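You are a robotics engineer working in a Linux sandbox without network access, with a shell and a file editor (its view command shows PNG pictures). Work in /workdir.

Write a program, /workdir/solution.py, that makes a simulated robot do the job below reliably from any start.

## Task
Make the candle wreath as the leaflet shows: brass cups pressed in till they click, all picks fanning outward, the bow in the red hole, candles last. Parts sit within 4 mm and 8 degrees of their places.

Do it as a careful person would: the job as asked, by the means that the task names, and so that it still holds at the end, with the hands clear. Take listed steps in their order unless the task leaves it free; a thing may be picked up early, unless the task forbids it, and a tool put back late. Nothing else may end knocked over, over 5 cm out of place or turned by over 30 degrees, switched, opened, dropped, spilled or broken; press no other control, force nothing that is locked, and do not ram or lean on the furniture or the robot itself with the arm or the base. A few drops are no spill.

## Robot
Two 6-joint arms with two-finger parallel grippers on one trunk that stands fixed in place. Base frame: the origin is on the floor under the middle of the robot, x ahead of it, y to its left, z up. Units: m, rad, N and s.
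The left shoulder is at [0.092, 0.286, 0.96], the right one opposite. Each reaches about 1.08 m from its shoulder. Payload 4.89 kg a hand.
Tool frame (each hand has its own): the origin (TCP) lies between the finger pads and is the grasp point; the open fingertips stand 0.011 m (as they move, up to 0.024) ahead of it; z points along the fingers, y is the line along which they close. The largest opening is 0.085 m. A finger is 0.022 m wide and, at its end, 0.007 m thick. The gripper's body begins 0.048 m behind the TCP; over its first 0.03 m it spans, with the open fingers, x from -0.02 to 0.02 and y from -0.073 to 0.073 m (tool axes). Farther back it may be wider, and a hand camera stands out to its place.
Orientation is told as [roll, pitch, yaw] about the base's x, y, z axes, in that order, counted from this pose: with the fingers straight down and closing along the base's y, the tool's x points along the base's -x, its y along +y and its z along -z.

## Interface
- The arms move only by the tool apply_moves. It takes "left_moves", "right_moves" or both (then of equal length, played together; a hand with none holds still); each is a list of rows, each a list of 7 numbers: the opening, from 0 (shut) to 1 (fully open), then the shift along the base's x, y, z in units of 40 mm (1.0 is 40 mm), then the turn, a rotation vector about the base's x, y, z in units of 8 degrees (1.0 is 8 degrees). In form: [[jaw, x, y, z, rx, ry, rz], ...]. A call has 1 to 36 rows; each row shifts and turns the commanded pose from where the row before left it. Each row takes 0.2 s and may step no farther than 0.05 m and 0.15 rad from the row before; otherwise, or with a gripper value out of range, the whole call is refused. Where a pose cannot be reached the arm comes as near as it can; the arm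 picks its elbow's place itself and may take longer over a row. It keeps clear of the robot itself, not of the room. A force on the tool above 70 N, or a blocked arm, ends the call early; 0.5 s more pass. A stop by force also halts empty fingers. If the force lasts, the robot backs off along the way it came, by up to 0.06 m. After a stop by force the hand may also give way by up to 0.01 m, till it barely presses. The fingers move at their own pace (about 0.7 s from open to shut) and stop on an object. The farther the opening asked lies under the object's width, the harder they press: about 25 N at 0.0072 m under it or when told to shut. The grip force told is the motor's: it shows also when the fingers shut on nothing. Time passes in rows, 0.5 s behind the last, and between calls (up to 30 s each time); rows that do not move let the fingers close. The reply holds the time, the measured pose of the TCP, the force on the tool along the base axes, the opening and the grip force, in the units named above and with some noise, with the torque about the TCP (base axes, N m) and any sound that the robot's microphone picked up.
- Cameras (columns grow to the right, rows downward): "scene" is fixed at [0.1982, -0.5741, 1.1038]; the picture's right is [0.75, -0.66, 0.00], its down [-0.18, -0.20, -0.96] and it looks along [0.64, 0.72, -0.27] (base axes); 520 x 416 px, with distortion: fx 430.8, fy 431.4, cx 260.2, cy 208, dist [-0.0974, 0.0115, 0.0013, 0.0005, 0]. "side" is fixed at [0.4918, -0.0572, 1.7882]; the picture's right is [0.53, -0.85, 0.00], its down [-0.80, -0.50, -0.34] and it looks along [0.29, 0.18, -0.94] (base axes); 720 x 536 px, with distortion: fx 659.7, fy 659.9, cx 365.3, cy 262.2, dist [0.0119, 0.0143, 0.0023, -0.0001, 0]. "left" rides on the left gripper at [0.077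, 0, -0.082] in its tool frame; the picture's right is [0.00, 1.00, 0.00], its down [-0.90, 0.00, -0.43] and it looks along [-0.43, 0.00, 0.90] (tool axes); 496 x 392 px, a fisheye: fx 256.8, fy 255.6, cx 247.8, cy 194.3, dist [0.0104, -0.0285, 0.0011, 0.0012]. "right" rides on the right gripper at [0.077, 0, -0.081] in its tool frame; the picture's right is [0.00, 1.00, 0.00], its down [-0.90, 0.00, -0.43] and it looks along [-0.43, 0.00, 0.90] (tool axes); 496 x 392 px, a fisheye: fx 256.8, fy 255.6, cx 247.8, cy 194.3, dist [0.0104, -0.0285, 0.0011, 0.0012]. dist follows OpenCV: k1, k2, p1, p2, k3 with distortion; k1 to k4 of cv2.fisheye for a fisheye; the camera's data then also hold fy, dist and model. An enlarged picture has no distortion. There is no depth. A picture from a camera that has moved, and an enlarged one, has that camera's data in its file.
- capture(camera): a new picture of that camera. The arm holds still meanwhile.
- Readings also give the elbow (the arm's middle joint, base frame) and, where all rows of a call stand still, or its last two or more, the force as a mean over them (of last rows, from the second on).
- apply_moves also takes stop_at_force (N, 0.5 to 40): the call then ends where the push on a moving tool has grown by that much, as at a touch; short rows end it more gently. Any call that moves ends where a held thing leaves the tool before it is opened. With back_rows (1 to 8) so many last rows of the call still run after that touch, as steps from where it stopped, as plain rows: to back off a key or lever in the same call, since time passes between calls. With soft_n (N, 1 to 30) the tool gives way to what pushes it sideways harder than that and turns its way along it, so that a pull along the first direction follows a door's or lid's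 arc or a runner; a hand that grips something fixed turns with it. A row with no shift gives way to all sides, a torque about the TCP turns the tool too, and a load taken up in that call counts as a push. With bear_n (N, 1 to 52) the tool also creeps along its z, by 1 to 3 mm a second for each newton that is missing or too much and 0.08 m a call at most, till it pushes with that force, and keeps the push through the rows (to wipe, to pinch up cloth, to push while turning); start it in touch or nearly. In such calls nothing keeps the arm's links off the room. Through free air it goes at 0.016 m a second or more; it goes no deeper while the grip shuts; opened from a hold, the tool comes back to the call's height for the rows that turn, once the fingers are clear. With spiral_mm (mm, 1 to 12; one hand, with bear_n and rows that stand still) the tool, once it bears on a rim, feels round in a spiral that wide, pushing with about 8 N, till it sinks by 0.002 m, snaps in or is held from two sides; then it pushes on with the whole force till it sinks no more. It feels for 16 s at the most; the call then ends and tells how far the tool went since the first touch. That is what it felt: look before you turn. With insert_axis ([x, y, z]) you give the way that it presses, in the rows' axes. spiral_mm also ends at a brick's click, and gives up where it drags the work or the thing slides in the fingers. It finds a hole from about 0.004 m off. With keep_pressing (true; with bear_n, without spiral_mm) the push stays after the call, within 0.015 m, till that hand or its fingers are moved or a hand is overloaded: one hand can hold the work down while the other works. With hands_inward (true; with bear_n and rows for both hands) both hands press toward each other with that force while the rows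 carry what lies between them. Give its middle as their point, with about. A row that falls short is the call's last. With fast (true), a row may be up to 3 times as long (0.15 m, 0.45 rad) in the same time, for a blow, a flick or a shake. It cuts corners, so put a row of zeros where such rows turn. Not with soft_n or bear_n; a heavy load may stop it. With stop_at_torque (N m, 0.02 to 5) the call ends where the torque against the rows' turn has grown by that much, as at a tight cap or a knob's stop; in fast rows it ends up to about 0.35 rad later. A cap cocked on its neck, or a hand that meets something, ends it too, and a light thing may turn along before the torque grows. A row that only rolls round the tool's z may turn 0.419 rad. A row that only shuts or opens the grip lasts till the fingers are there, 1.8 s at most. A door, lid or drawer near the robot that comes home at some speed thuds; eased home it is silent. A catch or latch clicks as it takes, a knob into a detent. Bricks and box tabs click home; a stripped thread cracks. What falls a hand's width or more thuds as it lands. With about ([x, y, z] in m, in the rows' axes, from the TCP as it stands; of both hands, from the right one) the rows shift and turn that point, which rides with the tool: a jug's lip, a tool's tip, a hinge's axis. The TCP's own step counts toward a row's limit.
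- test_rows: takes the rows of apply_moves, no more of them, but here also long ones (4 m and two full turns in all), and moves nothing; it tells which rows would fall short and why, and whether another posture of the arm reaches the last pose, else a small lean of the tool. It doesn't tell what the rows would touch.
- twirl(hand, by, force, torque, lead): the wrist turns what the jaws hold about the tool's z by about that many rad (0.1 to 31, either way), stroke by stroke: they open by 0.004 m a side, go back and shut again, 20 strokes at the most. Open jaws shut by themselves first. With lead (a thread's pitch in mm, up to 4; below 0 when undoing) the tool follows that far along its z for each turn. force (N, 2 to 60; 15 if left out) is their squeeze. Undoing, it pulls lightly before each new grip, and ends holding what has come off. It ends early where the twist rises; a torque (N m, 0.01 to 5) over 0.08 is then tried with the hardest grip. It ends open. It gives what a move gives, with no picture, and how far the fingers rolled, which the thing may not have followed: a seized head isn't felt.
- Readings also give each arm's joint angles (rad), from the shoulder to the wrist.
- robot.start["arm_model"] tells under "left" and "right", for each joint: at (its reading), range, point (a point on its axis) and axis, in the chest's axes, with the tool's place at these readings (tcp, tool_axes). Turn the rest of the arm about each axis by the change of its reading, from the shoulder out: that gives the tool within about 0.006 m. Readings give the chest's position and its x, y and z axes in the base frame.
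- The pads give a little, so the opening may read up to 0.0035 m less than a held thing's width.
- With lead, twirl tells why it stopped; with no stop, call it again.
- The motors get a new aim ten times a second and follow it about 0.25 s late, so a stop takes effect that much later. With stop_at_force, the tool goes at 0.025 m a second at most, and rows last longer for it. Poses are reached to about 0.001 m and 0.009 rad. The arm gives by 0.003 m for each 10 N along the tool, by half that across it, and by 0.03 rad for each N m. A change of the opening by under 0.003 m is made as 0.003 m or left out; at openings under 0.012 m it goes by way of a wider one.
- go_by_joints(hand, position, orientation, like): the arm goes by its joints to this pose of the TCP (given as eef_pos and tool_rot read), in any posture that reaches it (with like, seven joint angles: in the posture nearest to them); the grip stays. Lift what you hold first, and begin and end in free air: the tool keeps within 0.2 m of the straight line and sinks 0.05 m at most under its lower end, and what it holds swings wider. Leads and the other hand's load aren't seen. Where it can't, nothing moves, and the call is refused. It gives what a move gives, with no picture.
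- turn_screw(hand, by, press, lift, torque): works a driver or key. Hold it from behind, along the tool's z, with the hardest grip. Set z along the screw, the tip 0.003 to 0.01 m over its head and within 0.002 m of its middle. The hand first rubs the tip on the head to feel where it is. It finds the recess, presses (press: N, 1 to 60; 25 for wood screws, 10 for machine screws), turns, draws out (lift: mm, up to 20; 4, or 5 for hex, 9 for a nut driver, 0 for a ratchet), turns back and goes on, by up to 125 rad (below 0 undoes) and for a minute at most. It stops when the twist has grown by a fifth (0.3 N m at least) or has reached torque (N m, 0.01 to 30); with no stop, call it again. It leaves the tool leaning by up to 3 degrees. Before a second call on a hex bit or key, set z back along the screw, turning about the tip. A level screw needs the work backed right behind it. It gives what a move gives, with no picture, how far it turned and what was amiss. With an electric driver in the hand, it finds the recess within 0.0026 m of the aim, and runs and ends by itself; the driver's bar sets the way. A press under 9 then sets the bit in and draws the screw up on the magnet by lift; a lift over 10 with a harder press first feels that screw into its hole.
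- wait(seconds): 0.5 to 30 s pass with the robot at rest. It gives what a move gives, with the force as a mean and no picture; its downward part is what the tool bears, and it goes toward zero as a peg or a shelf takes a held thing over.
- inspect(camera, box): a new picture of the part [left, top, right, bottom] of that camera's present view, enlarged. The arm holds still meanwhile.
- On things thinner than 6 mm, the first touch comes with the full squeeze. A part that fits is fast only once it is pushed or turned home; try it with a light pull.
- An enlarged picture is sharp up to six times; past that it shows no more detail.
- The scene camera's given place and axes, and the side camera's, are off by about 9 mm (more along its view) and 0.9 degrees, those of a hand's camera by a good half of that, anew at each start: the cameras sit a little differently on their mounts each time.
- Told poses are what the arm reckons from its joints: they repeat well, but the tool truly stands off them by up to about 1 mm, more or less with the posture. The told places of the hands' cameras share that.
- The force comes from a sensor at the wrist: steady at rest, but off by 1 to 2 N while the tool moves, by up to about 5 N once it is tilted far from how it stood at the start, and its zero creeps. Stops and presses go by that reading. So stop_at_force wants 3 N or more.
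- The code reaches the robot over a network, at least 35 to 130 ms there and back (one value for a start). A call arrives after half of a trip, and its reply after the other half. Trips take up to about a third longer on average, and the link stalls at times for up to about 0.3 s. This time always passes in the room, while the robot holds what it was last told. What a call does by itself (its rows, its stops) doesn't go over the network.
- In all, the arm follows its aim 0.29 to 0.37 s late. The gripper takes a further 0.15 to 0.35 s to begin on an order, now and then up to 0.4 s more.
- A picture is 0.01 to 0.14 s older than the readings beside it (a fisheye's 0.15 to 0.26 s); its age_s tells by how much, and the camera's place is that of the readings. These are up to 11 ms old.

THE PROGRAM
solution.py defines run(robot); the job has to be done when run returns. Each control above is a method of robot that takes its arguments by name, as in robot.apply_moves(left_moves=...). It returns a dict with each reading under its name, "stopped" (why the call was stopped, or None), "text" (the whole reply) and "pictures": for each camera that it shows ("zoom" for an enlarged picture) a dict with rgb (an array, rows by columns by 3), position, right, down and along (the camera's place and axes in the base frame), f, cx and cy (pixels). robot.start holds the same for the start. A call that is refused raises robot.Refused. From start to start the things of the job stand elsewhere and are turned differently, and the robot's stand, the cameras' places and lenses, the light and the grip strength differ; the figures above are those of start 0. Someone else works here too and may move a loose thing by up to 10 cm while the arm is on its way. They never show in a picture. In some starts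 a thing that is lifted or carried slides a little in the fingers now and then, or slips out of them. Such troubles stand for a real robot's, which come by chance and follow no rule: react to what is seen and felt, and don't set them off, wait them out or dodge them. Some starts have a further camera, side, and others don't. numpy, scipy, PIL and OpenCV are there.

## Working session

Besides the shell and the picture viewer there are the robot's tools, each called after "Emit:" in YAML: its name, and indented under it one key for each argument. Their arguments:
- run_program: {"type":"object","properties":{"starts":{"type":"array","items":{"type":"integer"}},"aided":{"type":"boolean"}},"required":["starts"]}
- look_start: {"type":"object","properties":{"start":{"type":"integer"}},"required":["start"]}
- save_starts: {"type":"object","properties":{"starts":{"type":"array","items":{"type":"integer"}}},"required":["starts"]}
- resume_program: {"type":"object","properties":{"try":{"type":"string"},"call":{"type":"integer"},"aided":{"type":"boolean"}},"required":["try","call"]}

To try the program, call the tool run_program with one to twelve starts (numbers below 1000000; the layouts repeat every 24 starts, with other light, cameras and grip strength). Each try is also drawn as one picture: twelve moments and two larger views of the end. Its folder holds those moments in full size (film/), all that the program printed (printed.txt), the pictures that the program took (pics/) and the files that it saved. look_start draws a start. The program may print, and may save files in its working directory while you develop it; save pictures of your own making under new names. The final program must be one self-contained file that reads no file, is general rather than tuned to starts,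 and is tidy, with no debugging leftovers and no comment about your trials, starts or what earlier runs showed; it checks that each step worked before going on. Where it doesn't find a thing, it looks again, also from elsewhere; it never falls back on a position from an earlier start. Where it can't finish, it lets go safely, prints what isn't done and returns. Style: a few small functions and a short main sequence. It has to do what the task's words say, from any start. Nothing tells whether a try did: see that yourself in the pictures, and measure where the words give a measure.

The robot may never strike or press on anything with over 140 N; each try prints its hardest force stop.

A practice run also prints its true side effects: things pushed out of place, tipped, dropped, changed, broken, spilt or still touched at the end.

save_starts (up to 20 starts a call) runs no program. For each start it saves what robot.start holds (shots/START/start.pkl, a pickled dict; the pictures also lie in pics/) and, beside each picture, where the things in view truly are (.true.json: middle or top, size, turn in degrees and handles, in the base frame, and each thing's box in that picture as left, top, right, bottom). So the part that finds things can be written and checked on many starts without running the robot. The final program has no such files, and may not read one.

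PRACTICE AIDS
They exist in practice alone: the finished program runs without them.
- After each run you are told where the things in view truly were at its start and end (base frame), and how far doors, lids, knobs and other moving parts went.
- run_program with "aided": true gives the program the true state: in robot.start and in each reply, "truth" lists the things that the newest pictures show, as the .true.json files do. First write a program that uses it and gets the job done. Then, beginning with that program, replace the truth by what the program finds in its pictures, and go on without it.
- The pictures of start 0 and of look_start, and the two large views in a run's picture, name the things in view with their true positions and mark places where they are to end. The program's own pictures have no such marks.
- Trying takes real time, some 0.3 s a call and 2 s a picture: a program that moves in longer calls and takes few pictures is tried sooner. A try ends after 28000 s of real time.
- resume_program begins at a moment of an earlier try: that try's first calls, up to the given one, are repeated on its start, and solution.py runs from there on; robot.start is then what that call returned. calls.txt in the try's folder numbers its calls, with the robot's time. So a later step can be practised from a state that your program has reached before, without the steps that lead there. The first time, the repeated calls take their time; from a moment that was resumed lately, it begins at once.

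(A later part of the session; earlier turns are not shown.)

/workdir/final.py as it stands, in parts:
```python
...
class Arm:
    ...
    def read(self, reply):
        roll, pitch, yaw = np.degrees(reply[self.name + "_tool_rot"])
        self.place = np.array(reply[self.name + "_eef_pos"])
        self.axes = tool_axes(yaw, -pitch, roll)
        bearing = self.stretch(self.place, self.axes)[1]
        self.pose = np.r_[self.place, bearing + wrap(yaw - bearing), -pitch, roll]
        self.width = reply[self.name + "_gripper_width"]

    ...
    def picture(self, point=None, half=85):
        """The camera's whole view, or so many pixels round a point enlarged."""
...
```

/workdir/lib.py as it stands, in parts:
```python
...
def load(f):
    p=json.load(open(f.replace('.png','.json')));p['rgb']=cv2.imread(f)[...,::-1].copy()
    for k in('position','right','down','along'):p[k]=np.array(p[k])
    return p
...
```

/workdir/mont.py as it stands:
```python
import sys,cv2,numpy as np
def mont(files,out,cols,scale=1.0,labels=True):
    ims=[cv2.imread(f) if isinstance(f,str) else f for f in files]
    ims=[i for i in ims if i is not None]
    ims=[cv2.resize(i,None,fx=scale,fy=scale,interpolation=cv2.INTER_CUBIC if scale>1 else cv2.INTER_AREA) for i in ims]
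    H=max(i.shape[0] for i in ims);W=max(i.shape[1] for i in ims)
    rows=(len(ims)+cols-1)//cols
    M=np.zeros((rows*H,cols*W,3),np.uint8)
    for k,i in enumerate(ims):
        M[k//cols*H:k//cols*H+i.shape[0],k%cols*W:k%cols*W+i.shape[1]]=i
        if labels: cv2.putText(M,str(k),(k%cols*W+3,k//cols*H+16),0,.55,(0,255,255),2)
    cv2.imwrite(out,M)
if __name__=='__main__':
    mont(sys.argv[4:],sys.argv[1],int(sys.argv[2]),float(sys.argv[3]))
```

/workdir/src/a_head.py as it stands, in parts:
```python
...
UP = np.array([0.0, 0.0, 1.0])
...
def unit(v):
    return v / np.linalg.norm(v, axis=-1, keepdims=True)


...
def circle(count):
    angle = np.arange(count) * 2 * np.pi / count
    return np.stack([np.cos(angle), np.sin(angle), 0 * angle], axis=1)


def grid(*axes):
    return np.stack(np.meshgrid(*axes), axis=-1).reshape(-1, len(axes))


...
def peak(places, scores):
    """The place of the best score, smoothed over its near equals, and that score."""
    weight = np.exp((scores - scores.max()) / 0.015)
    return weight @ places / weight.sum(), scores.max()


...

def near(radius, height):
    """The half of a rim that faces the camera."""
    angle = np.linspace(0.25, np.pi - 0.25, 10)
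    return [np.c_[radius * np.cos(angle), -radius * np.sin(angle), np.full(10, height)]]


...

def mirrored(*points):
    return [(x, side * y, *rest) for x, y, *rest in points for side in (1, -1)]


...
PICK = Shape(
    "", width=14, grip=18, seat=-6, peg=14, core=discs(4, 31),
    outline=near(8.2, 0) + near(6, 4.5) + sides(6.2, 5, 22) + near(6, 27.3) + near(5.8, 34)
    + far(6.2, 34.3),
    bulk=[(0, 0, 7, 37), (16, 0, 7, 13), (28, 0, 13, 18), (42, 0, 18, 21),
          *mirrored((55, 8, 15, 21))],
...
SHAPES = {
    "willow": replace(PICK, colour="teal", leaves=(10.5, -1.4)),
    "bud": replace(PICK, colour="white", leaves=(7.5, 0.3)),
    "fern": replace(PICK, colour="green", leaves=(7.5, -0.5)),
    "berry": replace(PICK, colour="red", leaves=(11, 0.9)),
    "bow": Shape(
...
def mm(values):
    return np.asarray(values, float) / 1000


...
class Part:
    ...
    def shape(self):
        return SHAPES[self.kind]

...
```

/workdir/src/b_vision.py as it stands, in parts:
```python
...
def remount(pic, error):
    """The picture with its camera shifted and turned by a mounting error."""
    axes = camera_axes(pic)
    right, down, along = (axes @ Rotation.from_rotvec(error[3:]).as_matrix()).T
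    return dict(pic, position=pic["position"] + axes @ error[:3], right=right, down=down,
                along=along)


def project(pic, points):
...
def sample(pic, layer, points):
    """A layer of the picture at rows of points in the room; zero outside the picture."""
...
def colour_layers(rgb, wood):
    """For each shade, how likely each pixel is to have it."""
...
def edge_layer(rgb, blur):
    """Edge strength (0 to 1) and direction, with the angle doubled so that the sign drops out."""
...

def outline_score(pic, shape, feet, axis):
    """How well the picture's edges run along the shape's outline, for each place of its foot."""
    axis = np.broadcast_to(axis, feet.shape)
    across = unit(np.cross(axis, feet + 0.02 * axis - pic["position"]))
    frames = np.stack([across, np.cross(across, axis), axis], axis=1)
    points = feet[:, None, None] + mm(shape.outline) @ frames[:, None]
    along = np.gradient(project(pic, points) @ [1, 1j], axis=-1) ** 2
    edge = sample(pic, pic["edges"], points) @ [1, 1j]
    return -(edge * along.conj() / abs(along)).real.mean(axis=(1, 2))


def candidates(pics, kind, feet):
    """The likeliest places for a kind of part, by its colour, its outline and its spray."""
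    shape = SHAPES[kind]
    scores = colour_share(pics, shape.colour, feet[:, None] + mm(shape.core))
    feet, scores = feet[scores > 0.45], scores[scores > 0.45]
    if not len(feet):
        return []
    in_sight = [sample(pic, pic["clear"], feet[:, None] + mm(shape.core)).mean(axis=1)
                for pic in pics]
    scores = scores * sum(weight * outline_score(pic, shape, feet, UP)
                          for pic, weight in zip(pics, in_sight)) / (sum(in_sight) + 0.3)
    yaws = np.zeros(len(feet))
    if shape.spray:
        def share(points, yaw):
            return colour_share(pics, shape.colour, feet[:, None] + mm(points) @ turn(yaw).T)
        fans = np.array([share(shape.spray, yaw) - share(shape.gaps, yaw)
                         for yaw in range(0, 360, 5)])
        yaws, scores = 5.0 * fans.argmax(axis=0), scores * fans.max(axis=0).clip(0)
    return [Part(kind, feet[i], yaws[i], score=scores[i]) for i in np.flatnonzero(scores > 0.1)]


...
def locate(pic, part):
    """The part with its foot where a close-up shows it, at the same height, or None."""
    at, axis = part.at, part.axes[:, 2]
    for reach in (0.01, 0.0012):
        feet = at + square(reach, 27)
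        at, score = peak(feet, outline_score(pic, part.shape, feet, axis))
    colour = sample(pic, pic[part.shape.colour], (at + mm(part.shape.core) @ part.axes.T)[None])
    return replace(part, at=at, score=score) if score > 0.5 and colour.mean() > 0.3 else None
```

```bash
    return gaps.min(initial=1)


def opening_for(part):
    return mm(part.shape.width + 13)


def grip_pose(part, yaw, tilt):
    """The pose that has the middle of the fingertips' pads on the part's axis."""
    axes = tool_axes(yaw, tilt)
    height = part.shape.grip + 12 * abs(axes[2, 2]) + 11 * abs(axes[2, 0])
    off_ribbons = -5 if part.kind == "bow" else 0
    pads = part.at + part.axes @ mm([off_ribbons, 0, height])
    return np.r_[pads - 0.012 * axes[:, 2], yaw, tilt, 0]


def pose_cost(arm, part, yaw, tilt, obstacles):
    """Grows as a grip nears the arm's limits, other parts or the leaflet."""
    place, axes = grip_pose(part, yaw, tilt)[:3], tool_axes(yaw, tilt)
    stretch, bearing = arm.stretch(place + 0.08 * UP, axes)
    if stretch > 0.805 or abs(yaw - bearing) > 160:
        return np.inf
    hull = place + hand_hull(opening_for(part)) @ axes.T
    behind = ((arm.ring[:3] - hull) @ turn(arm.ring[3])[:, 0]).max()
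    gap = min(clearance(hull, obstacles), LEAFLET_BEHIND + 0.02 - behind)
    return (60 * max(0, stretch - 0.76) + (max(0, 0.008 - gap) / 0.004) ** 2 + 100 * (gap < 0)
            + ((yaw - bearing) / 160) ** 2 + 12 * max(0, -arm.side * place[1]))


@dataclass(order=True)
class Plan:
    cost: float
    arm: Arm = field(default=None, compare=False)
    tilt: float = 0.0
    take_yaw: float = 0.0
    put_yaw: float = 0.0


def plan_move(arms, part, goal, parts):
    """The arm and the grip that suit both ends of a part's move best."""
    others = pillars([other for other in parts if other is not part])
    at_part, at_goal = (np.vstack([others, pillars([end])[1:]]) if part.shape.spray else others
                        for end in (part, goal))
    yaws, plans = range(-180, 181, 10), [Plan(np.inf)]
    for arm, tilt in itertools.product(arms, (0, 10, 15, 20, 25, 30, 35)):
        takes = {yaw: pose_cost(arm, part, yaw, tilt, at_part) + ((tilt - 10) / 20) ** 2
                 for yaw in yaws}
        takes = {yaw: cost for yaw, cost in takes.items() if cost < min(plans).cost}
        if part.shape.spray:
            for yaw, cost in takes.items():
                put = wrap(yaw + goal.yaw - part.yaw)
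                cost += (wrap(yaw - part.yaw) / 80) ** 2 + ((put - yaw) / 150) ** 2
                plans.append(Plan(cost + pose_cost(arm, goal, put, tilt, at_goal), arm, tilt, yaw, put))
        elif takes:
            puts = {yaw: pose_cost(arm, goal, yaw, tilt, at_goal) for yaw in yaws}
            plans.append(min(Plan(takes[yaw] + puts[put] + ((put - yaw) / 90) ** 2, arm, tilt, yaw, put)
                             for yaw in takes for put in puts))
    return min(plans)


def goal_in(ring, kind, hole):
    """Where a part belongs. In the flat-sided holes a pick creeps off the diagonals, so those
    next to a diagonal start turned a little towards it."""
    at = holes(ring)[hole] + UP * (CUP_FLOOR if kind == "candle" else 0)
    return Part(kind, at, ring[3] + 22.5 * hole + (0, 4, 0, -4)[hole % 4], in_ring=True)


def choose(arms, kind, free_holes, parts):
    """The part and plan for the first hole that leave good plans for the other holes too."""
    spare = [part for part in parts if part.kind == kind and not part.in_ring]
    plans = {(part, hole): plan_move(arms, part, goal_in(arms[0].ring, kind, hole), parts)
             for part in spare for hole in free_holes}
    order = min(itertools.permutations(spare, len(free_holes)),
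                key=lambda order: sum(min(plans[pair].cost, 1000) for pair in zip(order, free_holes)))
    plan = plans[order[0], free_holes[0]]
    if plan.cost >= 100:
        raise Trouble(f"no free way to grip the {kind}")
    return order[0], plan


EOF
cat > src/e_act.py <<'EOF'
# ---------------------------------------------------------------- looking round

def calibrate(arm):
    """Finds the ring with this arm's camera, and by it the camera's mounting and the wood's colour."""
    for x, y, z in ((0.66, 0.05, 1.08), (0.6, 0.15, 1.15), (0.68, -0.05, 1.02), (0.55, 0, 1.05)):
        arm.travel([x, y * arm.side, z, 0, 0, 0], opening=FULL_OPEN)
        ring = spot_ring(arm.picture())
        if ring is None:
            continue
        bearing = arm.stretch(ring[:3], tool_axes(0))[1]
        pics = [arm.picture(ring[:3], 33 / distance) for yaw, tilt, distance
                in ((0, 32, 0.25), (-70, 12, 0.27), (0, 0, 0.27), (70, 12, 0.27))
                if arm.face(ring[:3], bearing + yaw * arm.side, tilt, distance)]
        fit = fit_ring(pics, ring)
        if fit:
            arm.ring, arm.mount = fit
            pics = [remount(pic, arm.mount) for pic in pics]
            arm.ring[3] += 22.5 * red_hole(pics, arm.ring)
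            board = arm.ring[:3] - RING_HEIGHT * UP + square(0.028, 15)
            arm.wood = np.median([sample(pic, pic["rgb"], board[None]) for pic in pics], (0, 1, 2))
            return
    raise Trouble("the ring is not in sight")


def rack_views(arm, attempt):
    """Pictures of the racks on this arm's side of the ring, from elsewhere at each attempt."""
    pics = []
    for x, y, tilt in ((0, 0.2, 0), (0, 0.34, 0), (0.1, 0.3, 10), (-0.06, 0.27, -15)):
        point = arm.ring[:3] + [x, y * arm.side, 0]
        if arm.face(point, (0, 35, -35)[attempt] * arm.side, tilt, 0.3):
            pics.append(arm.picture())
    arm.park()
    return pics


def survey(arms, wanted):
    """Finds the wanted parts in the racks."""
    for attempt in range(3):
        for arm in arms:
            arm.park()
        pics = [pic for arm in arms for pic in rack_views(arm, attempt)]
        found = find_parts(pics, arms[0].ring, wanted)
        if len(found) == len(wanted):
            return found
    missing = {kind for kind in wanted
               if sum(part.kind == kind for part in found) < wanted.count(kind)}
    raise Trouble("not found standing in a rack: " + ", ".join(sorted(missing)))


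def close_up(arm, part):
    return arm.picture(part.at + part.axes @ mm([15 if part.shape.spray else 0, 0,
                                                 part.shape.grip]))


def measure(arm, part):
    """The part as it truly stands, seen from where the hand is or else from other sides; or None."""
    start, pic = arm.goal, close_up(arm, part)
    seen = None if part.kind == "bow" else locate(pic, part)
    bearing = arm.stretch(part.at, tool_axes(0))[1]
    beside = sorted(wrap(part.yaw + np.array([90, -90, 0, 45, -45]) - bearing), key=abs)
    if part.kind == "bow":
        beside = [yaw for yaw in beside if abs(wrap(yaw + bearing - part.yaw)) < 100]
    for yaw in beside[:3]:
        if seen is None and abs(yaw) < 120 and arm.face(part.at + 0.02 * UP, bearing + yaw, 15, 0.25):
            seen = locate(close_up(arm, part), part)
    if arm.goal is not start:
        arm.travel(start)
    if seen and seen.shape.spray:
        seen.yaw = spray_yaw(pic, seen)
    return seen if seen and seen.yaw is not None else None


# ---------------------------------------------------------------- moving a part

def over(arm, pose):
    """The pose raised to the height at which the empty hand travels."""
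    return np.r_[pose[:2], arm.ring[2] + TRAVEL, pose[3:]]


def let_go(arm, part):
    arm.go(opening=opening_for(part))
    arm.travel(arm.place + 0.04 * UP, over(arm, arm.goal), step=0.02)


def holds(arm, part):
    return abs(arm.width - mm(part.shape.width)) < 0.004


def take(arm, part, plan):
    """Grips the part; returns its foot and its axes in the tool's frame, or None."""
    pose = grip_pose(part, plan.take_yaw, plan.tilt)
    arm.travel(over(arm, pose), pose[:3] + 0.05 * UP, opening=opening_for(part))
    blocked = arm.go(pose, step=0.01, stop_at_force=10)["stopped"]
    if not blocked:
        arm.go(opening=0)
    if blocked or not holds(arm, part):
        let_go(arm, part)
        return None
    arm.picture(arm.place + 0.02 * arm.axes[:, 2], 90)
    foot = (part.at - arm.place) @ arm.axes * [1, 0, 1]
    axis = unit(part.axes[:, 2] @ arm.axes * [1, 0, 1])
    across = unit(np.cross(axis, part.axes[:, 0] @ arm.axes))
    return foot, np.stack([np.cross(across, axis), across, axis], axis=1)


def put_pose(grasp, goal, plan):
    """The tool's pose that sets the held part upright at its goal."""
    foot, axes = grasp
    yaw = goal.yaw
    if not goal.shape.spray:
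        heading = tool_axes(plan.put_yaw, plan.tilt) @ axes[:, 0]
        yaw = np.degrees(np.arctan2(heading[1], heading[0]))
    tool = turn(yaw) @ axes.T
    yaw, pitch, roll = Rotation.from_matrix(tool * [-1, 1, -1]).as_euler("ZYX", degrees=True)
    return np.r_[goal.at - tool @ foot, plan.put_yaw + wrap(yaw - plan.put_yaw), -pitch, roll]


def raised(pose, height):
    return pose + [0, 0, height, 0, 0, 0]


def carry(arm, part, pose):
    """Draws the part out of its rack and brings it just over its hole; True if it is still held."""
    lift = 0.105 if part.kind in ("bow", "candle") else 0.075
    start = arm.goal
    arm.go(raised(start, 0.02), raised(start, lift + 0.006), step=0.02)
    if holds(arm, part):
        arm.go(raised(pose, lift), raised(pose, 0.05))
    if holds(arm, part):
        arm.go(raised(pose, mm(part.shape.peg + 8)), step=0.02)
    arm.picture(arm.place + 0.02 * arm.axes[:, 2], 90)
    return holds(arm, part)


def insert(arm, part, pose):
    """Lowers the part into its hole, feeling for it if need be; True once it is home."""
    peg = mm(part.shape.peg)
    for offset in ((0, 0), (3, 0), (-3, 0), (0, 3), (0, -3)):
        place = pose[:3] + turn(pose[3]) @ mm([*offset, 0])
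        if any(offset):
            arm.go(arm.place + 0.006 * UP, place + (peg + 0.004) * UP, step=0.01)
        reply = arm.go(place + (peg + 0.003) * UP, place - 0.006 * UP, step=0.004, rest=0,
                       stop_at_force=7)
        if part.kind == "cup":
            if arm.place[2] - pose[2] > 0.008:
                reply = arm.go(rest=2, bear_n=12, spiral_mm=4, insert_axis=[0, 0, -1])
            if "snap" not in reply["text"] and arm.place[2] - pose[2] < 0.008:
                reply = arm.go(arm.place - 0.02 * UP, step=0.004, rest=0, stop_at_force=22)
            if "snap" in reply["text"]:
                return True
            continue
        if part.kind == "candle" and arm.place[2] - pose[2] > 0.004:
            arm.go(rest=2, bear_n=10, spiral_mm=4, insert_axis=[0, 0, -1])
        if arm.place[2] - pose[2] < 0.003:
            return True
        arm.picture(arm.place + 0.02 * arm.axes[:, 2], 90)
    return False


def sits_right(seen, goal):
    return (seen is not None and np.linalg.norm((seen.at - goal.at)[:2]) < 0.004
            and (not goal.shape.spray or abs(wrap(seen.yaw - goal.yaw)) < 6))


def fit_part(arms, parts, kind, free_holes):
    """Brings a part of this kind to the first free hole; False if it was not where expected."""
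    part, plan = choose(arms, kind, free_holes, parts)
    arm = plan.arm
    for other in arms:
        if other is not arm:
            other.park()
    part.at = np.r_[part.at[:2], arm.ring[2] + mm(part.shape.seat)]
    arm.travel(over(arm, grip_pose(part, plan.take_yaw, plan.tilt)), opening=opening_for(part))
    seen = measure(arm, part)
    grasp = seen and take(arm, seen, plan)
    if not grasp:
        return False
    goal = goal_in(arm.ring, kind, free_holes[0])
    pose = put_pose(grasp, goal, plan)
    if not carry(arm, part, pose):
        arm.go(raised(arm.pose, 0.08), opening=FULL_OPEN)
        arm.picture()
        raise Trouble(f"the {kind} slipped out")
    if not insert(arm, part, pose):
        raise Trouble(f"the {kind} does not go into its hole")
    let_go(arm, part)
    parts[parts.index(part)] = goal
    if not sits_right(measure(arm, goal), goal):
        print(f"the {kind} does not sit right")
    return True


def run(robot):
    arms = [Arm(robot, "left"), Arm(robot, "right")]
    steps = [(kind, numbers[i:]) for kind, numbers in LEAFLET for i in range(len(numbers))]
    try:
        for arm, other in itertools.permutations(arms):
            other.park()
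            calibrate(arm)
        parts = survey(arms, [kind for kind, _ in steps])
        while steps:
            for _ in range(3):
                if fit_part(arms, parts, *steps[0]):
                    break
                parts = [part for part in parts if part.in_ring] + survey(arms, [kind for kind, _ in steps])
            else:
                raise Trouble("cannot grip it")
            steps.pop(0)
        print("The wreath is finished.")
    except (Trouble, robot.Refused) as trouble:
        print(f"Stopped: {trouble}. Not done:",
              ", ".join(f"{kind} in hole {numbers[0]}" for kind, numbers in steps))
    for arm in arms:
        arm.go(opening=FULL_OPEN if arm.opening == 0 else arm.opening)
        arm.park()
EOF
cat > src/z_dev.py <<'EOF'


# ======== development logging
import pickle, sys, time, traceback
LOG=[];TXT=[]
def _stack():
    f=sys._getframe(2);out=[]
    while f and len(out)<6:
        if f.f_code.co_name not in('go','travel','picture','<listcomp>','w','close_up'):out.append(f.f_code.co_name)
        f=f.f_back
    return out
class Proxy:
    def __init__(s,r):s.r=r;s.start=r.start;s.Refused=r.Refused;s.t=0;s.n=0;s.truth=None
    def __getattr__(s,name):
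        def call(**kw):
            r=getattr(s.r,name)(**kw);s.n+=1;s.truth=r.get('truth') or s.truth
            if name=='apply_moves':
                h='left' if 'left_moves' in kw else 'right';s.t=r['t']
                x=[l for l in r['text'].split('\n') if not l.startswith(('left_','right_','chest','t:','stopped in')) and 'joints allow' not in l]
                TXT.append('  %d %s %.0f %s %s %s F%s w%.4f %s %s %s'%(s.n,h[0],r['t'],_stack()[0],r[h+'_eef_pos'],np.degrees(r[h+'_tool_rot']).round(1),r[h+'_contact_force'],r[h+'_gripper_width'],{k:v for k,v in kw.items() if 'moves' not in k} or '',(r['stopped'] or '')[:100],' '.join(x)[:200]))
                if 'thud' in r['text'] or 'left the' in (r['stopped'] or ''):print(TXT[-1])
            return r
        return call
_pic=Arm.picture
def _picture(self,*a,**k):
    p=_pic(self,*a,**k)
    LOG.append(dict({k:v for k,v in p.items() if k not in SHADES and k not in('clear','edges')},arm=self.name,p=self.place,R=self.axes,tag=(lambda:_stack())()[1:],ringpose=self.ring,woodcol=self.wood,truth=self.robot.truth,t=self.robot.t,n=self.robot.n,cur=dict(CUR),w=self.width))
    TXT.append('  %d PIC %d %s'%(self.robot.n,len(LOG)-1,LOG[-1]['tag'][:2]))
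    return p
Arm.picture=_picture
CUR={}
def _short(v):
    if isinstance(v,Part):return '%s(%s y%s s%.2f)'%(v.kind,v.at.round(4).tolist(),None if v.yaw is None else round(wrap(v.yaw),1),v.score)
    if isinstance(v,Plan):return 'plan(%s c%.1f t%d %d>%d)'%(v.arm.name,v.cost,v.tilt,v.take_yaw,v.put_yaw)
    if isinstance(v,np.ndarray):return str(v.round(4).tolist())
    if isinstance(v,(tuple,list)):return '['+' '.join(_short(x) for x in v)+']'
    return str(v)
def _wrap(name):
    f=globals()[name]
    def w(*a,**k):
        t=time.process_time();r=f(*a,**k);TXT.append('%s -> %s (%.1fs)'%(name,_short(r),time.process_time()-t));CUR[name]=_plain(r);return r
    globals()[name]=w
def _plain(v):
    if isinstance(v,Part):return dict(vars(v))
    if isinstance(v,Plan):return dict(vars(v),arm=v.arm.name)
    if isinstance(v,(tuple,list)):return [_plain(x) for x in v]
    return v
for _n in('fit_ring','find_parts','choose','measure','take','put_pose','insert','sits_right','held_pose','settle'):
    if _n in globals():_wrap(_n)
_run=run
def run(robot):
    try:_run(Proxy(robot))
    except Exception:traceback.print_exc(file=sys.stdout)
    finally:
        pickle.dump(LOG,open('log.pkl','wb'));open('log.txt','w').write('\n'.join(TXT)+'\n')
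EOF
cat > mk.sh <<'EOF'
#!/bin/sh
cd /workdir; cat src/a_head.py src/b_vision.py src/c_arm.py src/d_plan.py src/e_act.py > final.py
if [ "$1" = final ]; then cp final.py solution.py; else cat final.py src/z_dev.py > solution.py; fi
python3 -c "import solution" && wc -l final.py
EOF
chmod +x mk.sh; ./mk.sh
cat > t22.py <<'EOF'
exec(open('final.py').read())
import pickle,glob,time
np.set_printoptions(precision=4,suppress=True,linewidth=200)
for f in sorted(glob.glob('runs/011*/log.pkl')):
    L=pickle.load(open(f,'rb'));P=[]
    for h in('left','right'):
        H=[{k:v for k,v in l.items()} for l in L if l['hand']==h];t=time.time()
        r=spot_ring([l for l in H if l['tag']=='find'][0]);t1=time.time()-t
        V=[l for l in H if l['tag']=='ring'];ring,m=fit_ring(V,r);V=[remount(v,m) for v in V];ring[3]+=22.5*red_hole(V,ring)
        old=[l for l in H if 'ring' in l][0]
        wood=np.median([sample(p,p['rgb'],(ring[:3]-.024*UP+square(.028,15))[None]) for p in V],(0,1,2))
        print(r,ring,old['ring'][:3],np.degrees(old['ring'][3]),m-old['m'],wood,round(t1,1),round(time.time()-t,1))
        for l in H:
            if l['tag']=='survey':
                p=remount(l,m);p.update(colour_layers(p['rgb'],wood));p['clear']=1-p['hand'];p['edges']=edge_map=edge_layer(p['rgb'],.9);P.append(p)
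    t=time.time();F=find_parts(P,ring,[k for k,n in LEAFLET for _ in n]);print(len(F),time.time()-t,[(p.kind,round(p.score,2)) for p in F])
EOF
python3 t22.py
```

```text
828 final.py
[  0.7947  -0.0269   0.7596 -90.8486] [  0.7982  -0.0256   0.7653 179.5783] [ 0.7982 -0.0256  0.7653] 179.57827746918522 [ 0.  0. -0.  0. -0.  0.] [180. 156. 117.] 0.1 2.1
[  0.8074  -0.0199   0.761  -44.878 ] [  0.8005  -0.0252   0.7643 179.8274] [ 0.8005 -0.0252  0.7643] 179.8274827286023 [ 0. -0.  0. -0. -0.  0.] [199. 178. 137.] 0.1 1.7
19 12.46712589263916 [('willow', np.float64(0.52)), ('cup', np.float64(0.48)), ('bud', np.float64(0.45)), ('candle', np.float64(0.43)), ('fern', np.float64(0.43)), ('willow', np.float64(0.42)), ('candle', np.float64(0.4)), ('cup', np.float64(0.38)), ('bud', np.float64(0.37)), ('cup', np.float64(0.36)), ('bow', np.float64(0.32)), ('candle', np.float64(0.32)), ('fern', np.float64(0.31)), ('berry', np.float64(0.31)), ('bud', np.float64(0.31)), ('willow', np.float64(0.3)), ('fern', np.float64(0.29)), ('berry', np.float64(0.28)), ('berry', np.float64(0.23))]
[  0.793    0.0298   0.7616 157.3586] [  0.7998   0.0251   0.7657 179.6084] [0.7998 0.0251 0.7657] 179.6083504469015 [-0.  0.  0.  0.  0. -0.] [178.  156.5 117. ] 0.1 1.8
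[   0.8022    0.0181    0.7676 -134.8524] [  0.8011   0.025    0.7638 180.2022] [0.8011 0.025  0.7638] 180.2021919689601 [ 0.  0.  0.  0. -0.  0.] [233. 205. 158.] 0.1 1.9
19 13.071154594421387 [('cup', np.float64(0.48)), ('bud', np.float64(0.48)), ('willow', np.float64(0.47)), ('cup', np.float64(0.46)), ('fern', np.float64(0.44)), ('willow', np.float64(0.43)), ('candle', np.float64(0.43)), ('candle', np.float64(0.4)), ('bud', np.float64(0.38)), ('cup', np.float64(0.37)), ('berry', np.float64(0.36)), ('fern', np.float64(0.34)), ('willow', np.float64(0.34)), ('bud', np.float64(0.33)), ('candle', np.float64(0.32)), ('fern', np.float64(0.3)), ('bow', np.float64(0.27)), ('berry', np.float64(0.27)), ('berry', np.float64(0.24))]
```

Emit:
run_program:
  starts: [1]
  aided: true

```text
start 1: the program ran to its end; ended at 274 s after 159 calls; force stops 0; side effects: none; picture: runs/012_start1/film.png
truly, at the start (base frame, m): dinner candle middle [0.925, -0.099, 0.79], turned -90.0 degrees; dinner candle middle [0.925, -0.15, 0.79], turned -90.0 degrees; dinner candle middle [0.925, -0.201, 0.79], turned -90.0 degrees; willow pick middle [0.835, 0.426, 0.769], turned 90.0 degrees; willow pick middle [0.833, -0.275, 0.769], turned -90.0 degrees; willow pick middle [0.671, 0.425, 0.769], turned 90.0 degrees; bud pick middle [0.67, -0.276, 0.769], turned -90.0 degrees; bud pick middle [0.67, -0.155, 0.769], turned -90.0 degrees; bud pick middle [0.752, 0.305, 0.769], turned 90.0 degrees; fern pick middle [0.752, -0.156, 0.769], turned -90.0 degrees; fern pick middle [0.752, -0.275, 0.769], turned -90.0 degrees; fern pick middle [0.67, 0.306, 0.769], turned 90.0 degrees; berry pick middle [0.833, -0.156, 0.769], turned -90.0 degrees; berry pick middle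 [0.753, 0.426, 0.769], turned 90.0 degrees; berry pick middle [0.835, 0.306, 0.769], turned 90.0 degrees; bow pick middle [0.925, -0.286, 0.777], turned -90.0 degrees
truly, at the end (base frame, m): dinner candle middle [0.925, -0.099, 0.79], turned -90.0 degrees; dinner candle middle [0.925, -0.15, 0.79], turned -90.0 degrees; dinner candle middle [0.925, -0.201, 0.79], turned -90.0 degrees; willow pick middle [0.709, 0.167, 0.773], turned 135.0 degrees; willow pick middle [0.8, -0.054, 0.773], turned -90.0 degrees; willow pick middle [0.919, 0.125, 0.773], turned 25.0 degrees; bud pick middle [0.836, -0.042, 0.767], turned -98.0 degrees; bud pick middle [0.67, -0.156, 0.769], turned -90.0 degrees; bud pick middle [0.752, 0.305, 0.769], turned 90.0 degrees; fern pick middle [0.752, -0.156, 0.769], turned -90.0 degrees; fern pick middle [0.752, -0.276, 0.769], turned -90.0 degrees; fern pick middle [0.67, 0.305, 0.769], turned 90.0 degrees; berry pick middle [0.833, -0.156, 0.769], turned -90.0 degrees; berry pick middle [0.753, 0.425, 0.769], turned 90.0 degrees; berry pick middle [0.835, 0.305, 0.769], turned 90.0 degrees; bow pick middle [0.925, -0.286, 0.777], turned -90.0 degrees
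Stopped: the bud does not go into its hole. Not done: bud in hole 5, bud in hole 10, bud in hole 15, fern in hole 6, fern in hole 11, fern in hole 1, berry in hole 7, berry in hole 12, berry in hole 2, bow in hole 0, candle in hole 8, candle in hole 3, candle in hole 13
```

```bash
cd /workdir && grep -v '^find_parts' runs/012_start1/log.txt | tail -62 | cut -c1-210
cat > sh.py <<'EOF'
import sys,pickle,glob
from mont import mont
d=glob.glob('runs/%s'%sys.argv[1])[0]
L=pickle.load(open(d+'/log.pkl','rb'))
I=[l['rgb'][...,::-1].copy() for l in L]
I=eval('I[%s]'%sys.argv[2]) if ':' in sys.argv[2] else [I[int(i)] for i in sys.argv[2].split(',')]
out=sys.argv[3] if len(sys.argv)>3 else 'a'
mont(I,'v/%s.png'%out,min(4,len(I)) if len(I)<=8 else 6,(.8 if len(I)>2 else 1.3) if len(I)<=8 else .6)
EOF
python3 sh.py 012_start1 -8:
```

```text
  113 l 203 insert [0.8836, 0.1097, 0.8083] [  0.3 -22.5   5.8] F[-0.1, 1.4, 0.3] w0.0141 {'stop_at_force': 7} stopped in row 8 (left hand): the force on the tool changed by as much as was asked; the commanded 
insert -> True (0.0s)
  114 l 204 let_go [0.8831, 0.1088, 0.8084] [  0.3 -22.5   5.8] F[-0.1, 1.1, -0.2] w0.0274   
  115 l 207 let_go [0.8834, 0.1082, 0.9099] [ -0.1 -22.2   6.5] F[-0.1, 0.6, -0.3] w0.0274   
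  116 PIC 37 ['measure', 'fit_part']
measure -> willow([0.8887, 0.1109, 0.7647] y24.9 s0.82) (0.1s)
sits_right -> True (0.0s)
choose -> [willow([0.8336, 0.3934, 0.7587] y90.0 s0.30) plan(left c2.4 t20 70>114)] (0.2s)
  117 l 210 fit_part [0.8322, 0.3907, 0.9096] [ -0.3 -19.6  70. ] F[-0.3, 0.1, 0.0] w0.0274   
  118 PIC 38 ['measure', 'fit_part']
measure -> willow([0.8332, 0.3926, 0.7587] y89.8 s0.79) (0.1s)
  119 l 212 take [0.8318, 0.3897, 0.8524] [  0.  -20.3  69.9] F[-0.7, 0.7, 0.3] w0.0274   
  120 l 215 take [0.832, 0.3895, 0.8037] [  0.  -20.3  69.9] F[-0.4, 0.6, 0.1] w0.0274 {'stop_at_force': 10}  
  121 l 216 take [0.8321, 0.3895, 0.8036] [  0.2 -19.8  69.8] F[-0.1, -0.3, -0.1] w0.0141   
  122 PIC 39 ['take', 'fit_part']
take -> [[0.0122, -0.0, 0.0434] [[-0.8706, 0.3156, -0.3774], [0.3408, 0.9401, 0.0], [0.3548, -0.1286, -0.926]]] (0.0s)
put_pose -> [0.7353, 0.1368, 0.8094, 114.5808, 22.1746, 0.0] (0.0s)
  123 l 218 carry [0.8319, 0.3895, 0.884] [  0.  -19.9  70.3] F[-0.1, 0.4, -0.4] w0.0141   
  124 l 221 carry [0.735, 0.1371, 0.8595] [  0.  -22.1 114.8] F[-0.6, 0.4, 0.1] w0.0141   
  125 l 222 carry [0.7354, 0.1371, 0.8315] [  0.  -22.1 114.8] F[-0.5, 0.6, 0.8] w0.0141   
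  126 PIC 40 ['carry', 'fit_part']
  127 l 225 insert [0.7356, 0.1365, 0.8089] [  0.  -22.1 114.3] F[-0.6, 0.8, 0.7] w0.0141 {'stop_at_force': 7} stopped in row 8 (left hand): the force on the tool changed by as much as was asked; the commanded 
insert -> True (0.0s)
  128 l 226 let_go [0.7355, 0.1365, 0.8088] [  0.  -22.1 114.3] F[-0.7, 0.7, 0.5] w0.0278   
  129 l 229 let_go [0.7355, 0.1367, 0.91] [  0.  -22.  114.8] F[-0.9, 0.4, -0.1] w0.0278   
  130 PIC 41 ['measure', 'fit_part']
measure -> willow([0.731, 0.1422, 0.7647] y135.2 s0.70) (0.1s)
sits_right -> True (0.0s)
choose -> [bud([0.6691, -0.2442, 0.7587] y-90.0 s0.55) plan(right c1.4 t20 -70>-43)] (1.9s)
  131 l 235 park [0.5004, 0.4801, 1.0305] [0. 0. 0.] F[0.2, -0.2, -0.4] w0.0278   
  132 r 238 fit_part [0.6669, -0.2414, 0.91] [ -0.2 -19.9 -69.8] F[-0.6, -0.3, 1.7] w0.0278   
  133 PIC 42 ['measure', 'fit_part']
measure -> bud([0.67, -0.2425, 0.759] y-89.7 s0.81) (0.1s)
  134 r 240 take [0.6685, -0.2401, 0.8533] [ -0.2 -19.9 -69.8] F[-0.1, -0.1, 1.5] w0.0274   
  135 r 243 take [0.6687, -0.24, 0.8027] [ -0.2 -19.9 -69.8] F[0.0, -0.5, 2.2] w0.0274 {'stop_at_force': 10}  
  136 r 244 take [0.6689, -0.2401, 0.8027] [ -0.1 -20.  -69.9] F[0.1, -0.1, 1.7] w0.0141   
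  137 PIC 43 ['take', 'fit_part']
take -> [[0.0125, 0.0, 0.0419] [[-0.8704, -0.3127, -0.3802], [-0.3381, 0.9411, -0.0], [0.3578, 0.1286, -0.9249]]] (0.1s)
put_pose -> [0.8333, -0.01, 0.8086, -43.759, 22.3488, -0.0] (0.0s)
  138 r 247 carry [0.6684, -0.24, 0.8848] [ -0.1 -20.  -69.9] F[0.3, -0.3, -0.1] w0.0141   
  139 r 250 carry [0.8336, -0.0097, 0.8584] [  0.1 -22.5 -43.9] F[0.0, -0.3, 0.9] w0.0141   
  140 r 251 carry [0.8329, -0.0101, 0.8309] [  0.1 -22.5 -44. ] F[-0.3, 0.1, 0.9] w0.0141   
  141 PIC 44 ['carry', 'fit_part']
  142 r 253 insert [0.8332, -0.0092, 0.8205] [  0.1 -22.5 -43.9] F[-1.0, -0.2, 1.5] w0.0141 {'stop_at_force': 7} stopped in row 6 (right hand): the force on the tool changed by as much as was asked; the command
  143 PIC 45 ['insert', 'fit_part']
  144 r 254 insert [0.8358, -0.0127, 0.8266] [  0.1 -22.  -43.9] F[-0.6, 0.0, 0.2] w0.0141   
  145 r 256 insert [0.8359, -0.0125, 0.8201] [  0.  -22.4 -43.5] F[0.0, -0.3, 1.2] w0.0141 {'stop_at_force': 7} stopped in row 5 (right hand): the force on the tool changed by as much as was asked; the commande
  146 PIC 46 ['insert', 'fit_part']
  147 r 258 insert [0.8308, -0.0079, 0.8274] [  0.  -22.4 -44. ] F[0.3, -0.2, 0.7] w0.0141   
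  148 r 259 insert [0.8305, -0.0078, 0.8197] [  0.1 -22.4 -44. ] F[0.8, 0.6, 2.9] w0.0141 {'stop_at_force': 7} stopped in row 5 (right hand): the force on the tool changed by as much as was asked; the commanded
  149 PIC 47 ['insert', 'fit_part']
  150 r 261 insert [0.8351, -0.0074, 0.8267] [ -0.5 -22.3 -43.3] F[-0.2, -0.1, 1.1] w0.0141   
  151 r 263 insert [0.8361, -0.0085, 0.821] [  0.  -22.3 -43.5] F[-0.1, -0.2, 1.3] w0.0141 {'stop_at_force': 7} stopped in row 5 (right hand): the force on the tool changed by as much as was asked; the commande
  152 PIC 48 ['insert', 'fit_part']
  153 r 264 insert [0.8307, -0.0118, 0.8267] [  0.1 -22.3 -44. ] F[0.2, -0.2, 0.7] w0.0141   
  154 r 266 insert [0.8307, -0.0116, 0.8201] [  0.1 -22.4 -44. ] F[0.4, -0.2, 1.8] w0.0141 {'stop_at_force': 7} stopped in row 5 (right hand): the force on the tool changed by as much as was asked; the commande
  155 PIC 49 ['insert', 'fit_part']
insert -> False (0.3s)
  156 l 267 run [0.5005, 0.4801, 1.0304] [-0.1 -0.1  0. ] F[-0.3, 0.8, -0.2] w0.0278   
  157 l 268 park [0.5005, 0.4801, 1.0304] [-0.1 -0.1  0. ] F[-0.4, 0.8, -0.1] w0.0278   
  158 r 270 run [0.8307, -0.0117, 0.8201] [  0.1 -22.3 -44. ] F[-0.1, 0.1, 1.2] w0.0851   
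  159 r 274 park [0.4997, -0.4801, 1.0294] [-0.1  0.1  0.1] F[0.1, 0.1, 0.5] w0.0851   
```

View /workdir/v/a.png

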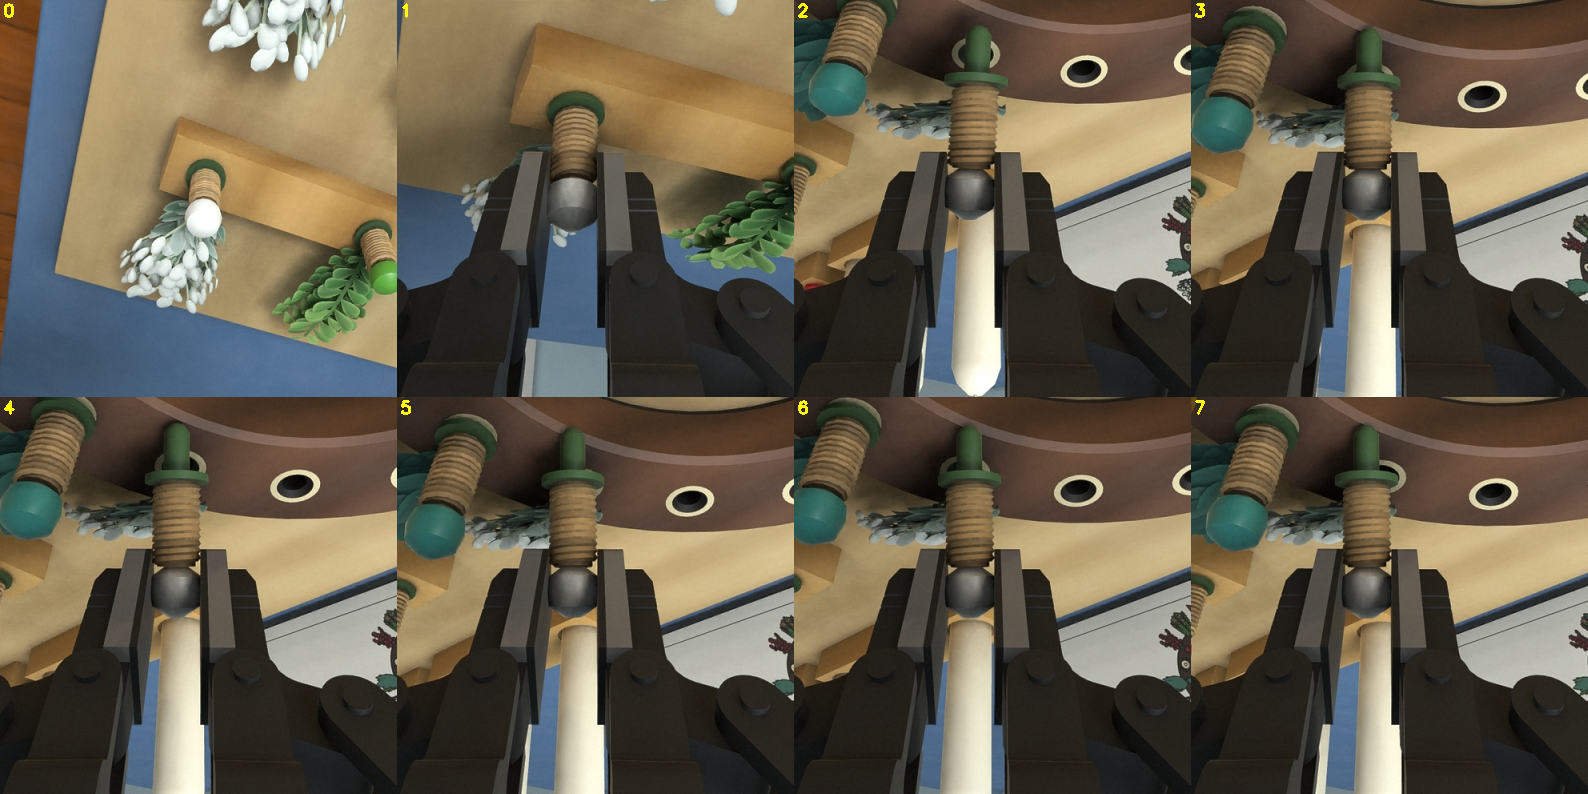

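```bash
cd /workdir && cat > t23.py <<'EOF'
exec(open('final.py').read())
import pickle,glob,sys
np.set_printoptions(precision=1,suppress=True,linewidth=200)
for f in sorted(glob.glob('runs/%s/log.pkl'%sys.argv[1])):
  L=pickle.load(open(f,'rb'));print(f,end=': ');last=None
  for i,l in enumerate(L):
    if l['tag'][0] not in('take','carry','insert','held_pose') or not l['truth']:continue
    k=l['cur']['choose'][0]['kind']
    T=[t for t in l['truth'] if k in t['name']]
    if not T:continue
    t=min(T,key=lambda t:np.linalg.norm(t['centre']-l['p']));c=(t['centre']-l['p'])@l['R']*1e3
    if l['tag'][0]=='take':last=c;t0=t['tilt'];continue
    if np.linalg.norm(c-last)>2.5 or len(sys.argv)>2:print('\n  ',i,l['n'],k,l['tag'][0],'moved',c-last,'tilt',t0,t['tilt'],'yaw',t['yaw'],'w',l['w'],end='')
  print()
EOF
python3 t23.py 012_start1 all; python3 - <<'EOF'
import pickle
s=pickle.load(open('/workdir/shots/1/start.pkl','rb'));print(s.keys())
EOF
sed -n '130,145p' runs/012_start1/calls.txt | cut -c1-200
```

```text
runs/012_start1/log.pkl: 
   32 97 willow carry moved [ 0.7  1.  -0.1] tilt 2 0 yaw -90.0 w 0.0141
   36 112 willow carry moved [ 0.6  0.4 -0.5] tilt 4 2 yaw 27.0 w 0.0141
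   40 126 willow carry moved [-1.3 -0.3 -0.3] tilt 3 2 yaw 135.0 w 0.0141
   44 141 bud carry moved [19.1  1.7 10.1] tilt 3 32 yaw -66.0 w 0.0141
   45 143 bud insert moved [17.6  0.1  9.3] tilt 3 29 yaw -67.0 w 0.0141
   46 146 bud insert moved [19.8 -0.2  9. ] tilt 3 33 yaw -67.0 w 0.0141
   47 149 bud insert moved [16.5 -1.1  8.8] tilt 3 27 yaw -67.0 w 0.0141
   48 152 bud insert moved [18.1 -0.4  8.5] tilt 3 30 yaw -67.0 w 0.0141
   49 155 bud insert moved [17.3 -0.6  8.9] tilt 3 31 yaw -68.0 w 0.0141
dict_keys(['stopped', 'text', 't', 'left_eef_pos', 'left_tool_rot', 'left_contact_force', 'left_wrist_torque', 'left_gripper_width', 'left_gripper_force', 'left_joint angles', 'left_elbow', 'right_eef_pos', 'right_tool_rot', 'right_contact_force', 'right_wrist_torque', 'right_gripper_width', 'right_gripper_force', 'right_joint angles', 'right_elbow', 'chest position', 'chest axes', 'pictures', 'arm_model'])
130 228.8 s inspect
131 235.1 s apply_moves
132 238.3 s apply_moves
133 238.4 s inspect
134 240.1 s apply_moves
135 243.0 s apply_moves
136 244.4 s apply_moves
137 244.5 s inspect
138 246.8 s apply_moves
139 249.5 s apply_moves
140 250.9 s apply_moves
141 251.0 s inspect
142 252.9 s apply_moves
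143 253.1 s inspect
144 254.4 s apply_moves
145 256.1 s apply_moves
```

```bash
cd /workdir && python3 - <<'EOF'
import re
s=open('src/a_head.py').read()
old=s[s.index('def near('):s.index('def mirrored(')]
new='''# An outline's points are given across the view, away from it, up the axis and up the picture.
ARC = np.linspace(0.25, np.pi - 0.25, 10)


def rim(radius, height):
    """The half of a rim that faces the camera; with a negative radius the other half."""
    return [[(radius * np.cos(angle), -radius * np.sin(angle), height, 0) for angle in ARC]]


def dome(radius, height):
    """The upper half of a ball's outline; with a negative radius the lower half."""
    return [[(radius * np.cos(angle), 0, height, radius * np.sin(angle)) for angle in ARC]]


def sides(radius, low, high):
    return [np.linspace([x, 0, low, 0], [x, 0, high, 0], len(ARC)) for x in (radius, -radius)]


'''
s=s.replace(old,new)
s=re.sub(r'\bnear\(','rim(',s);s=re.sub(r'\bfar\(','rim(-',s)
s=s.replace("""    outline=rim(8.2, 0) + rim(6, 4.5) + sides(6.2, 5, 22) + rim(6, 27.3) + rim(5.8, 34)
    + rim(-6.2, 34.3),""","""    outline=rim(8.2, 0) + rim(6, 4.5) + sides(6.2, 5, 22) + dome(-6.8, 31) + dome(6.8, 31),""")
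open('src/a_head.py','w').write(s)
s=open('src/b_vision.py').read()
old=s[s.index('def outline_score('):s.index('def candidates(')]
new='''def outline_points(pic, outline, feet, axes):
    axes = np.broadcast_to(axes, feet.shape)
    sight = unit(feet + 0.02 * axes - pic["position"])
    across = unit(np.cross(axes, sight))
    frames = np.stack([across, np.cross(across, axes), axes, np.cross(sight, across)], axis=1)
    return feet[:, None, None] + mm(outline) @ frames[:, None]


def edge_score(pic, curves):
    """For each set of curves, how well the picture's edges run along them (-1 to 1)."""
    along = np.gradient(project(pic, curves) @ [1, 1j], axis=-1) ** 2
    edge = sample(pic, pic["edges"], curves) @ [1, 1j]
    return -(edge * along.conj() / abs(along)).real.mean(axis=(1, 2))


def outline_score(pic, outline, feet, axes):
    return edge_score(pic, outline_points(pic, outline, feet, axes))


'''
s=s.replace(old,new).replace('outline_score(pic, shape,','outline_score(pic, shape.outline,').replace('outline_score(pic, part.shape,','outline_score(pic, part.shape.outline,')
open('src/b_vision.py','w').write(s)
EOF
./mk.sh; cat > dv.py <<'EOF'
exec(open('final.py').read())
import pickle,glob,sys,time
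from mont import mont
np.set_printoptions(precision=1,suppress=True,linewidth=200)
def load(run):return pickle.load(open(glob.glob('runs/%s/log.pkl'%run)[0],'rb'))
def prep(l,blur=1.3):
    p=remount(l,l['m']) if 'm' in l else dict(l)
    p['edges']=edge_layer(p['rgb'],blur)
    if p.get('woodcol') is not None:p.update(colour_layers(p['rgb'],p['woodcol']));p['clear']=1-p['hand']
    return p
def overlay(p,pts,k=2,half=130,c=None):
    P=project(p,pts).reshape(-1,2);c=P.mean(0) if c is None else c
    im=cv2.warpAffine((255*(p['rgb'][...,::-1]/255)**.7).astype('u1'),np.float32([[k,0,k*(half-c[0])],[0,k,k*(half-c[1])]]),(int(2*half*k),)*2,flags=cv2.INTER_CUBIC)
    for u in (P-c+half)*k:cv2.circle(im,tuple(int(x*4) for x in u),5,(255,0,255),-1,cv2.LINE_AA,2)
    return im
EOF
cat > t24.py <<'EOF'
exec(open('dv.py').read())
HELD={'pick':PICK.outline+sides(3.5,-10,-5)+dome(-3.5,-10.5),'cup':SHAPES['cup'].outline,'candle':rim(10.5,0)+sides(10.5,3,40)+sides(10.5,42,80),'bow':SHAPES['bow'].outline}
PIV={'pick':31,'cup':14,'candle':62,'bow':35}
def fit(p,k,foot,axis,R):
    piv=foot+axis*mm(PIV[k]);x=np.zeros(4)
    for G in(grid(np.linspace(-4,4,9),[0],np.linspace(-12,2,15),np.linspace(-45,45,31)),grid(np.linspace(-1.5,1.5,9),np.linspace(-1,1,5),np.linspace(-1.5,1.5,9),np.linspace(-3,3,7))):
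        G=G+x;A=Rotation.from_rotvec(G[:,3:]*R[:,1],degrees=True).apply(axis)
        F=piv+mm(G[:,:3])@np.array([np.cross(R[:,1],UP),R[:,1],UP])-A*mm(PIV[k])
        s=outline_score(p,HELD[k],F,A)-PR*(G[:,0]/4)**2
        x,sc=peak(G,s);f=peak(F,s)[0];a=peak(A,s)[0]
    return x,sc,f,a
I=[];PR=.05
L=load('012_start1')
for i,l in enumerate(L):
    if l['tag'][0] not in('take','carry','insert'):continue
    p=prep(l);q=l['cur']['measure'];k=q['kind'] if q['kind'] in HELD else 'pick'
    if l['tag'][0]=='take':foot=(q['at']-l['p'])@l['R']*[1,0,1];ax=unit(Part(**q).axes[:,2]@l['R']*[1,0,1])
    t=time.time();x,sc,f,a=fit(p,k,l['p']+l['R']@foot,l['R']@ax,l['R']);print(i,k,l['tag'][0],x,round(sc,2),'tip',((f-a*.014-l['ringpose'][:3])[2]*1e3).round(1),round(time.time()-t,1))
    if i in(19,20,35,36,43,44,45,47):I.append(overlay(p,outline_points(p,HELD[k],f[None],a),1.6,140))
mont(I,'v/a.png',4,1)
EOF
python3 t24.py
```

```text
839 final.py
19 cup take [-0.4 -0.  -0.4  0.6] 0.88 tip -20.4 0.1
20 cup carry [-0.3 -0.  -0.2  0.1] 0.89 tip 7.6 0.1
23 cup take [ 0.3 -0.5 -0.6  0.6] 0.87 tip -20.6 0.0
24 cup carry [ 0.1 -0.5 -0.4  0.6] 0.86 tip 7.2 0.1
27 cup take [-0.4 -0.  -0.1  0.8] 0.89 tip -20.1 0.1
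28 cup carry [-0.2 -0.4 -0.1 -0.3] 0.85 tip 8.1 0.0
31 pick take [  0.9  -0.5   0.2 -46.4] 0.59 tip -7.1 0.1
32 pick carry [ -0.4   0.2  -1.2 -11.4] 0.34 tip 7.5 0.1
35 pick take [ -0.2   0.9  -5.1 -22.6] 0.28 tip -22.3 0.1
36 pick carry [ -0.9  -0.1  -0.1 -16.7] 0.47 tip 9.3 0.1
39 pick take [  1.2   0.7  -0.8 -33.7] 0.25 tip -14.3 0.1
40 pick carry [ 0.6  0.8 -3.1 -4.1] 0.41 tip 5.1 0.1
43 pick take [ 2.   0.3 -1.3  2.2] 0.41 tip -21.1 0.1
44 pick carry [  3.    0.    2.3 -45.8] 0.38 tip 24.4 0.1
45 pick insert [ 0.9  0.  -3.7 26.9] 0.6 tip -0.9 0.1
46 pick insert [ 0.2 -0.5 -3.8 29.1] 0.53 tip -0.6 0.1
47 pick insert [ 1.7 -0.5 -4.  23.5] 0.58 tip -3.1 0.1
48 pick insert [ 0.3 -0.5 -3.8 23.9] 0.51 tip -1.4 0.1
49 pick insert [ 0.6 -0.5 -3.4 28.4] 0.56 tip -0.4 0.1
```

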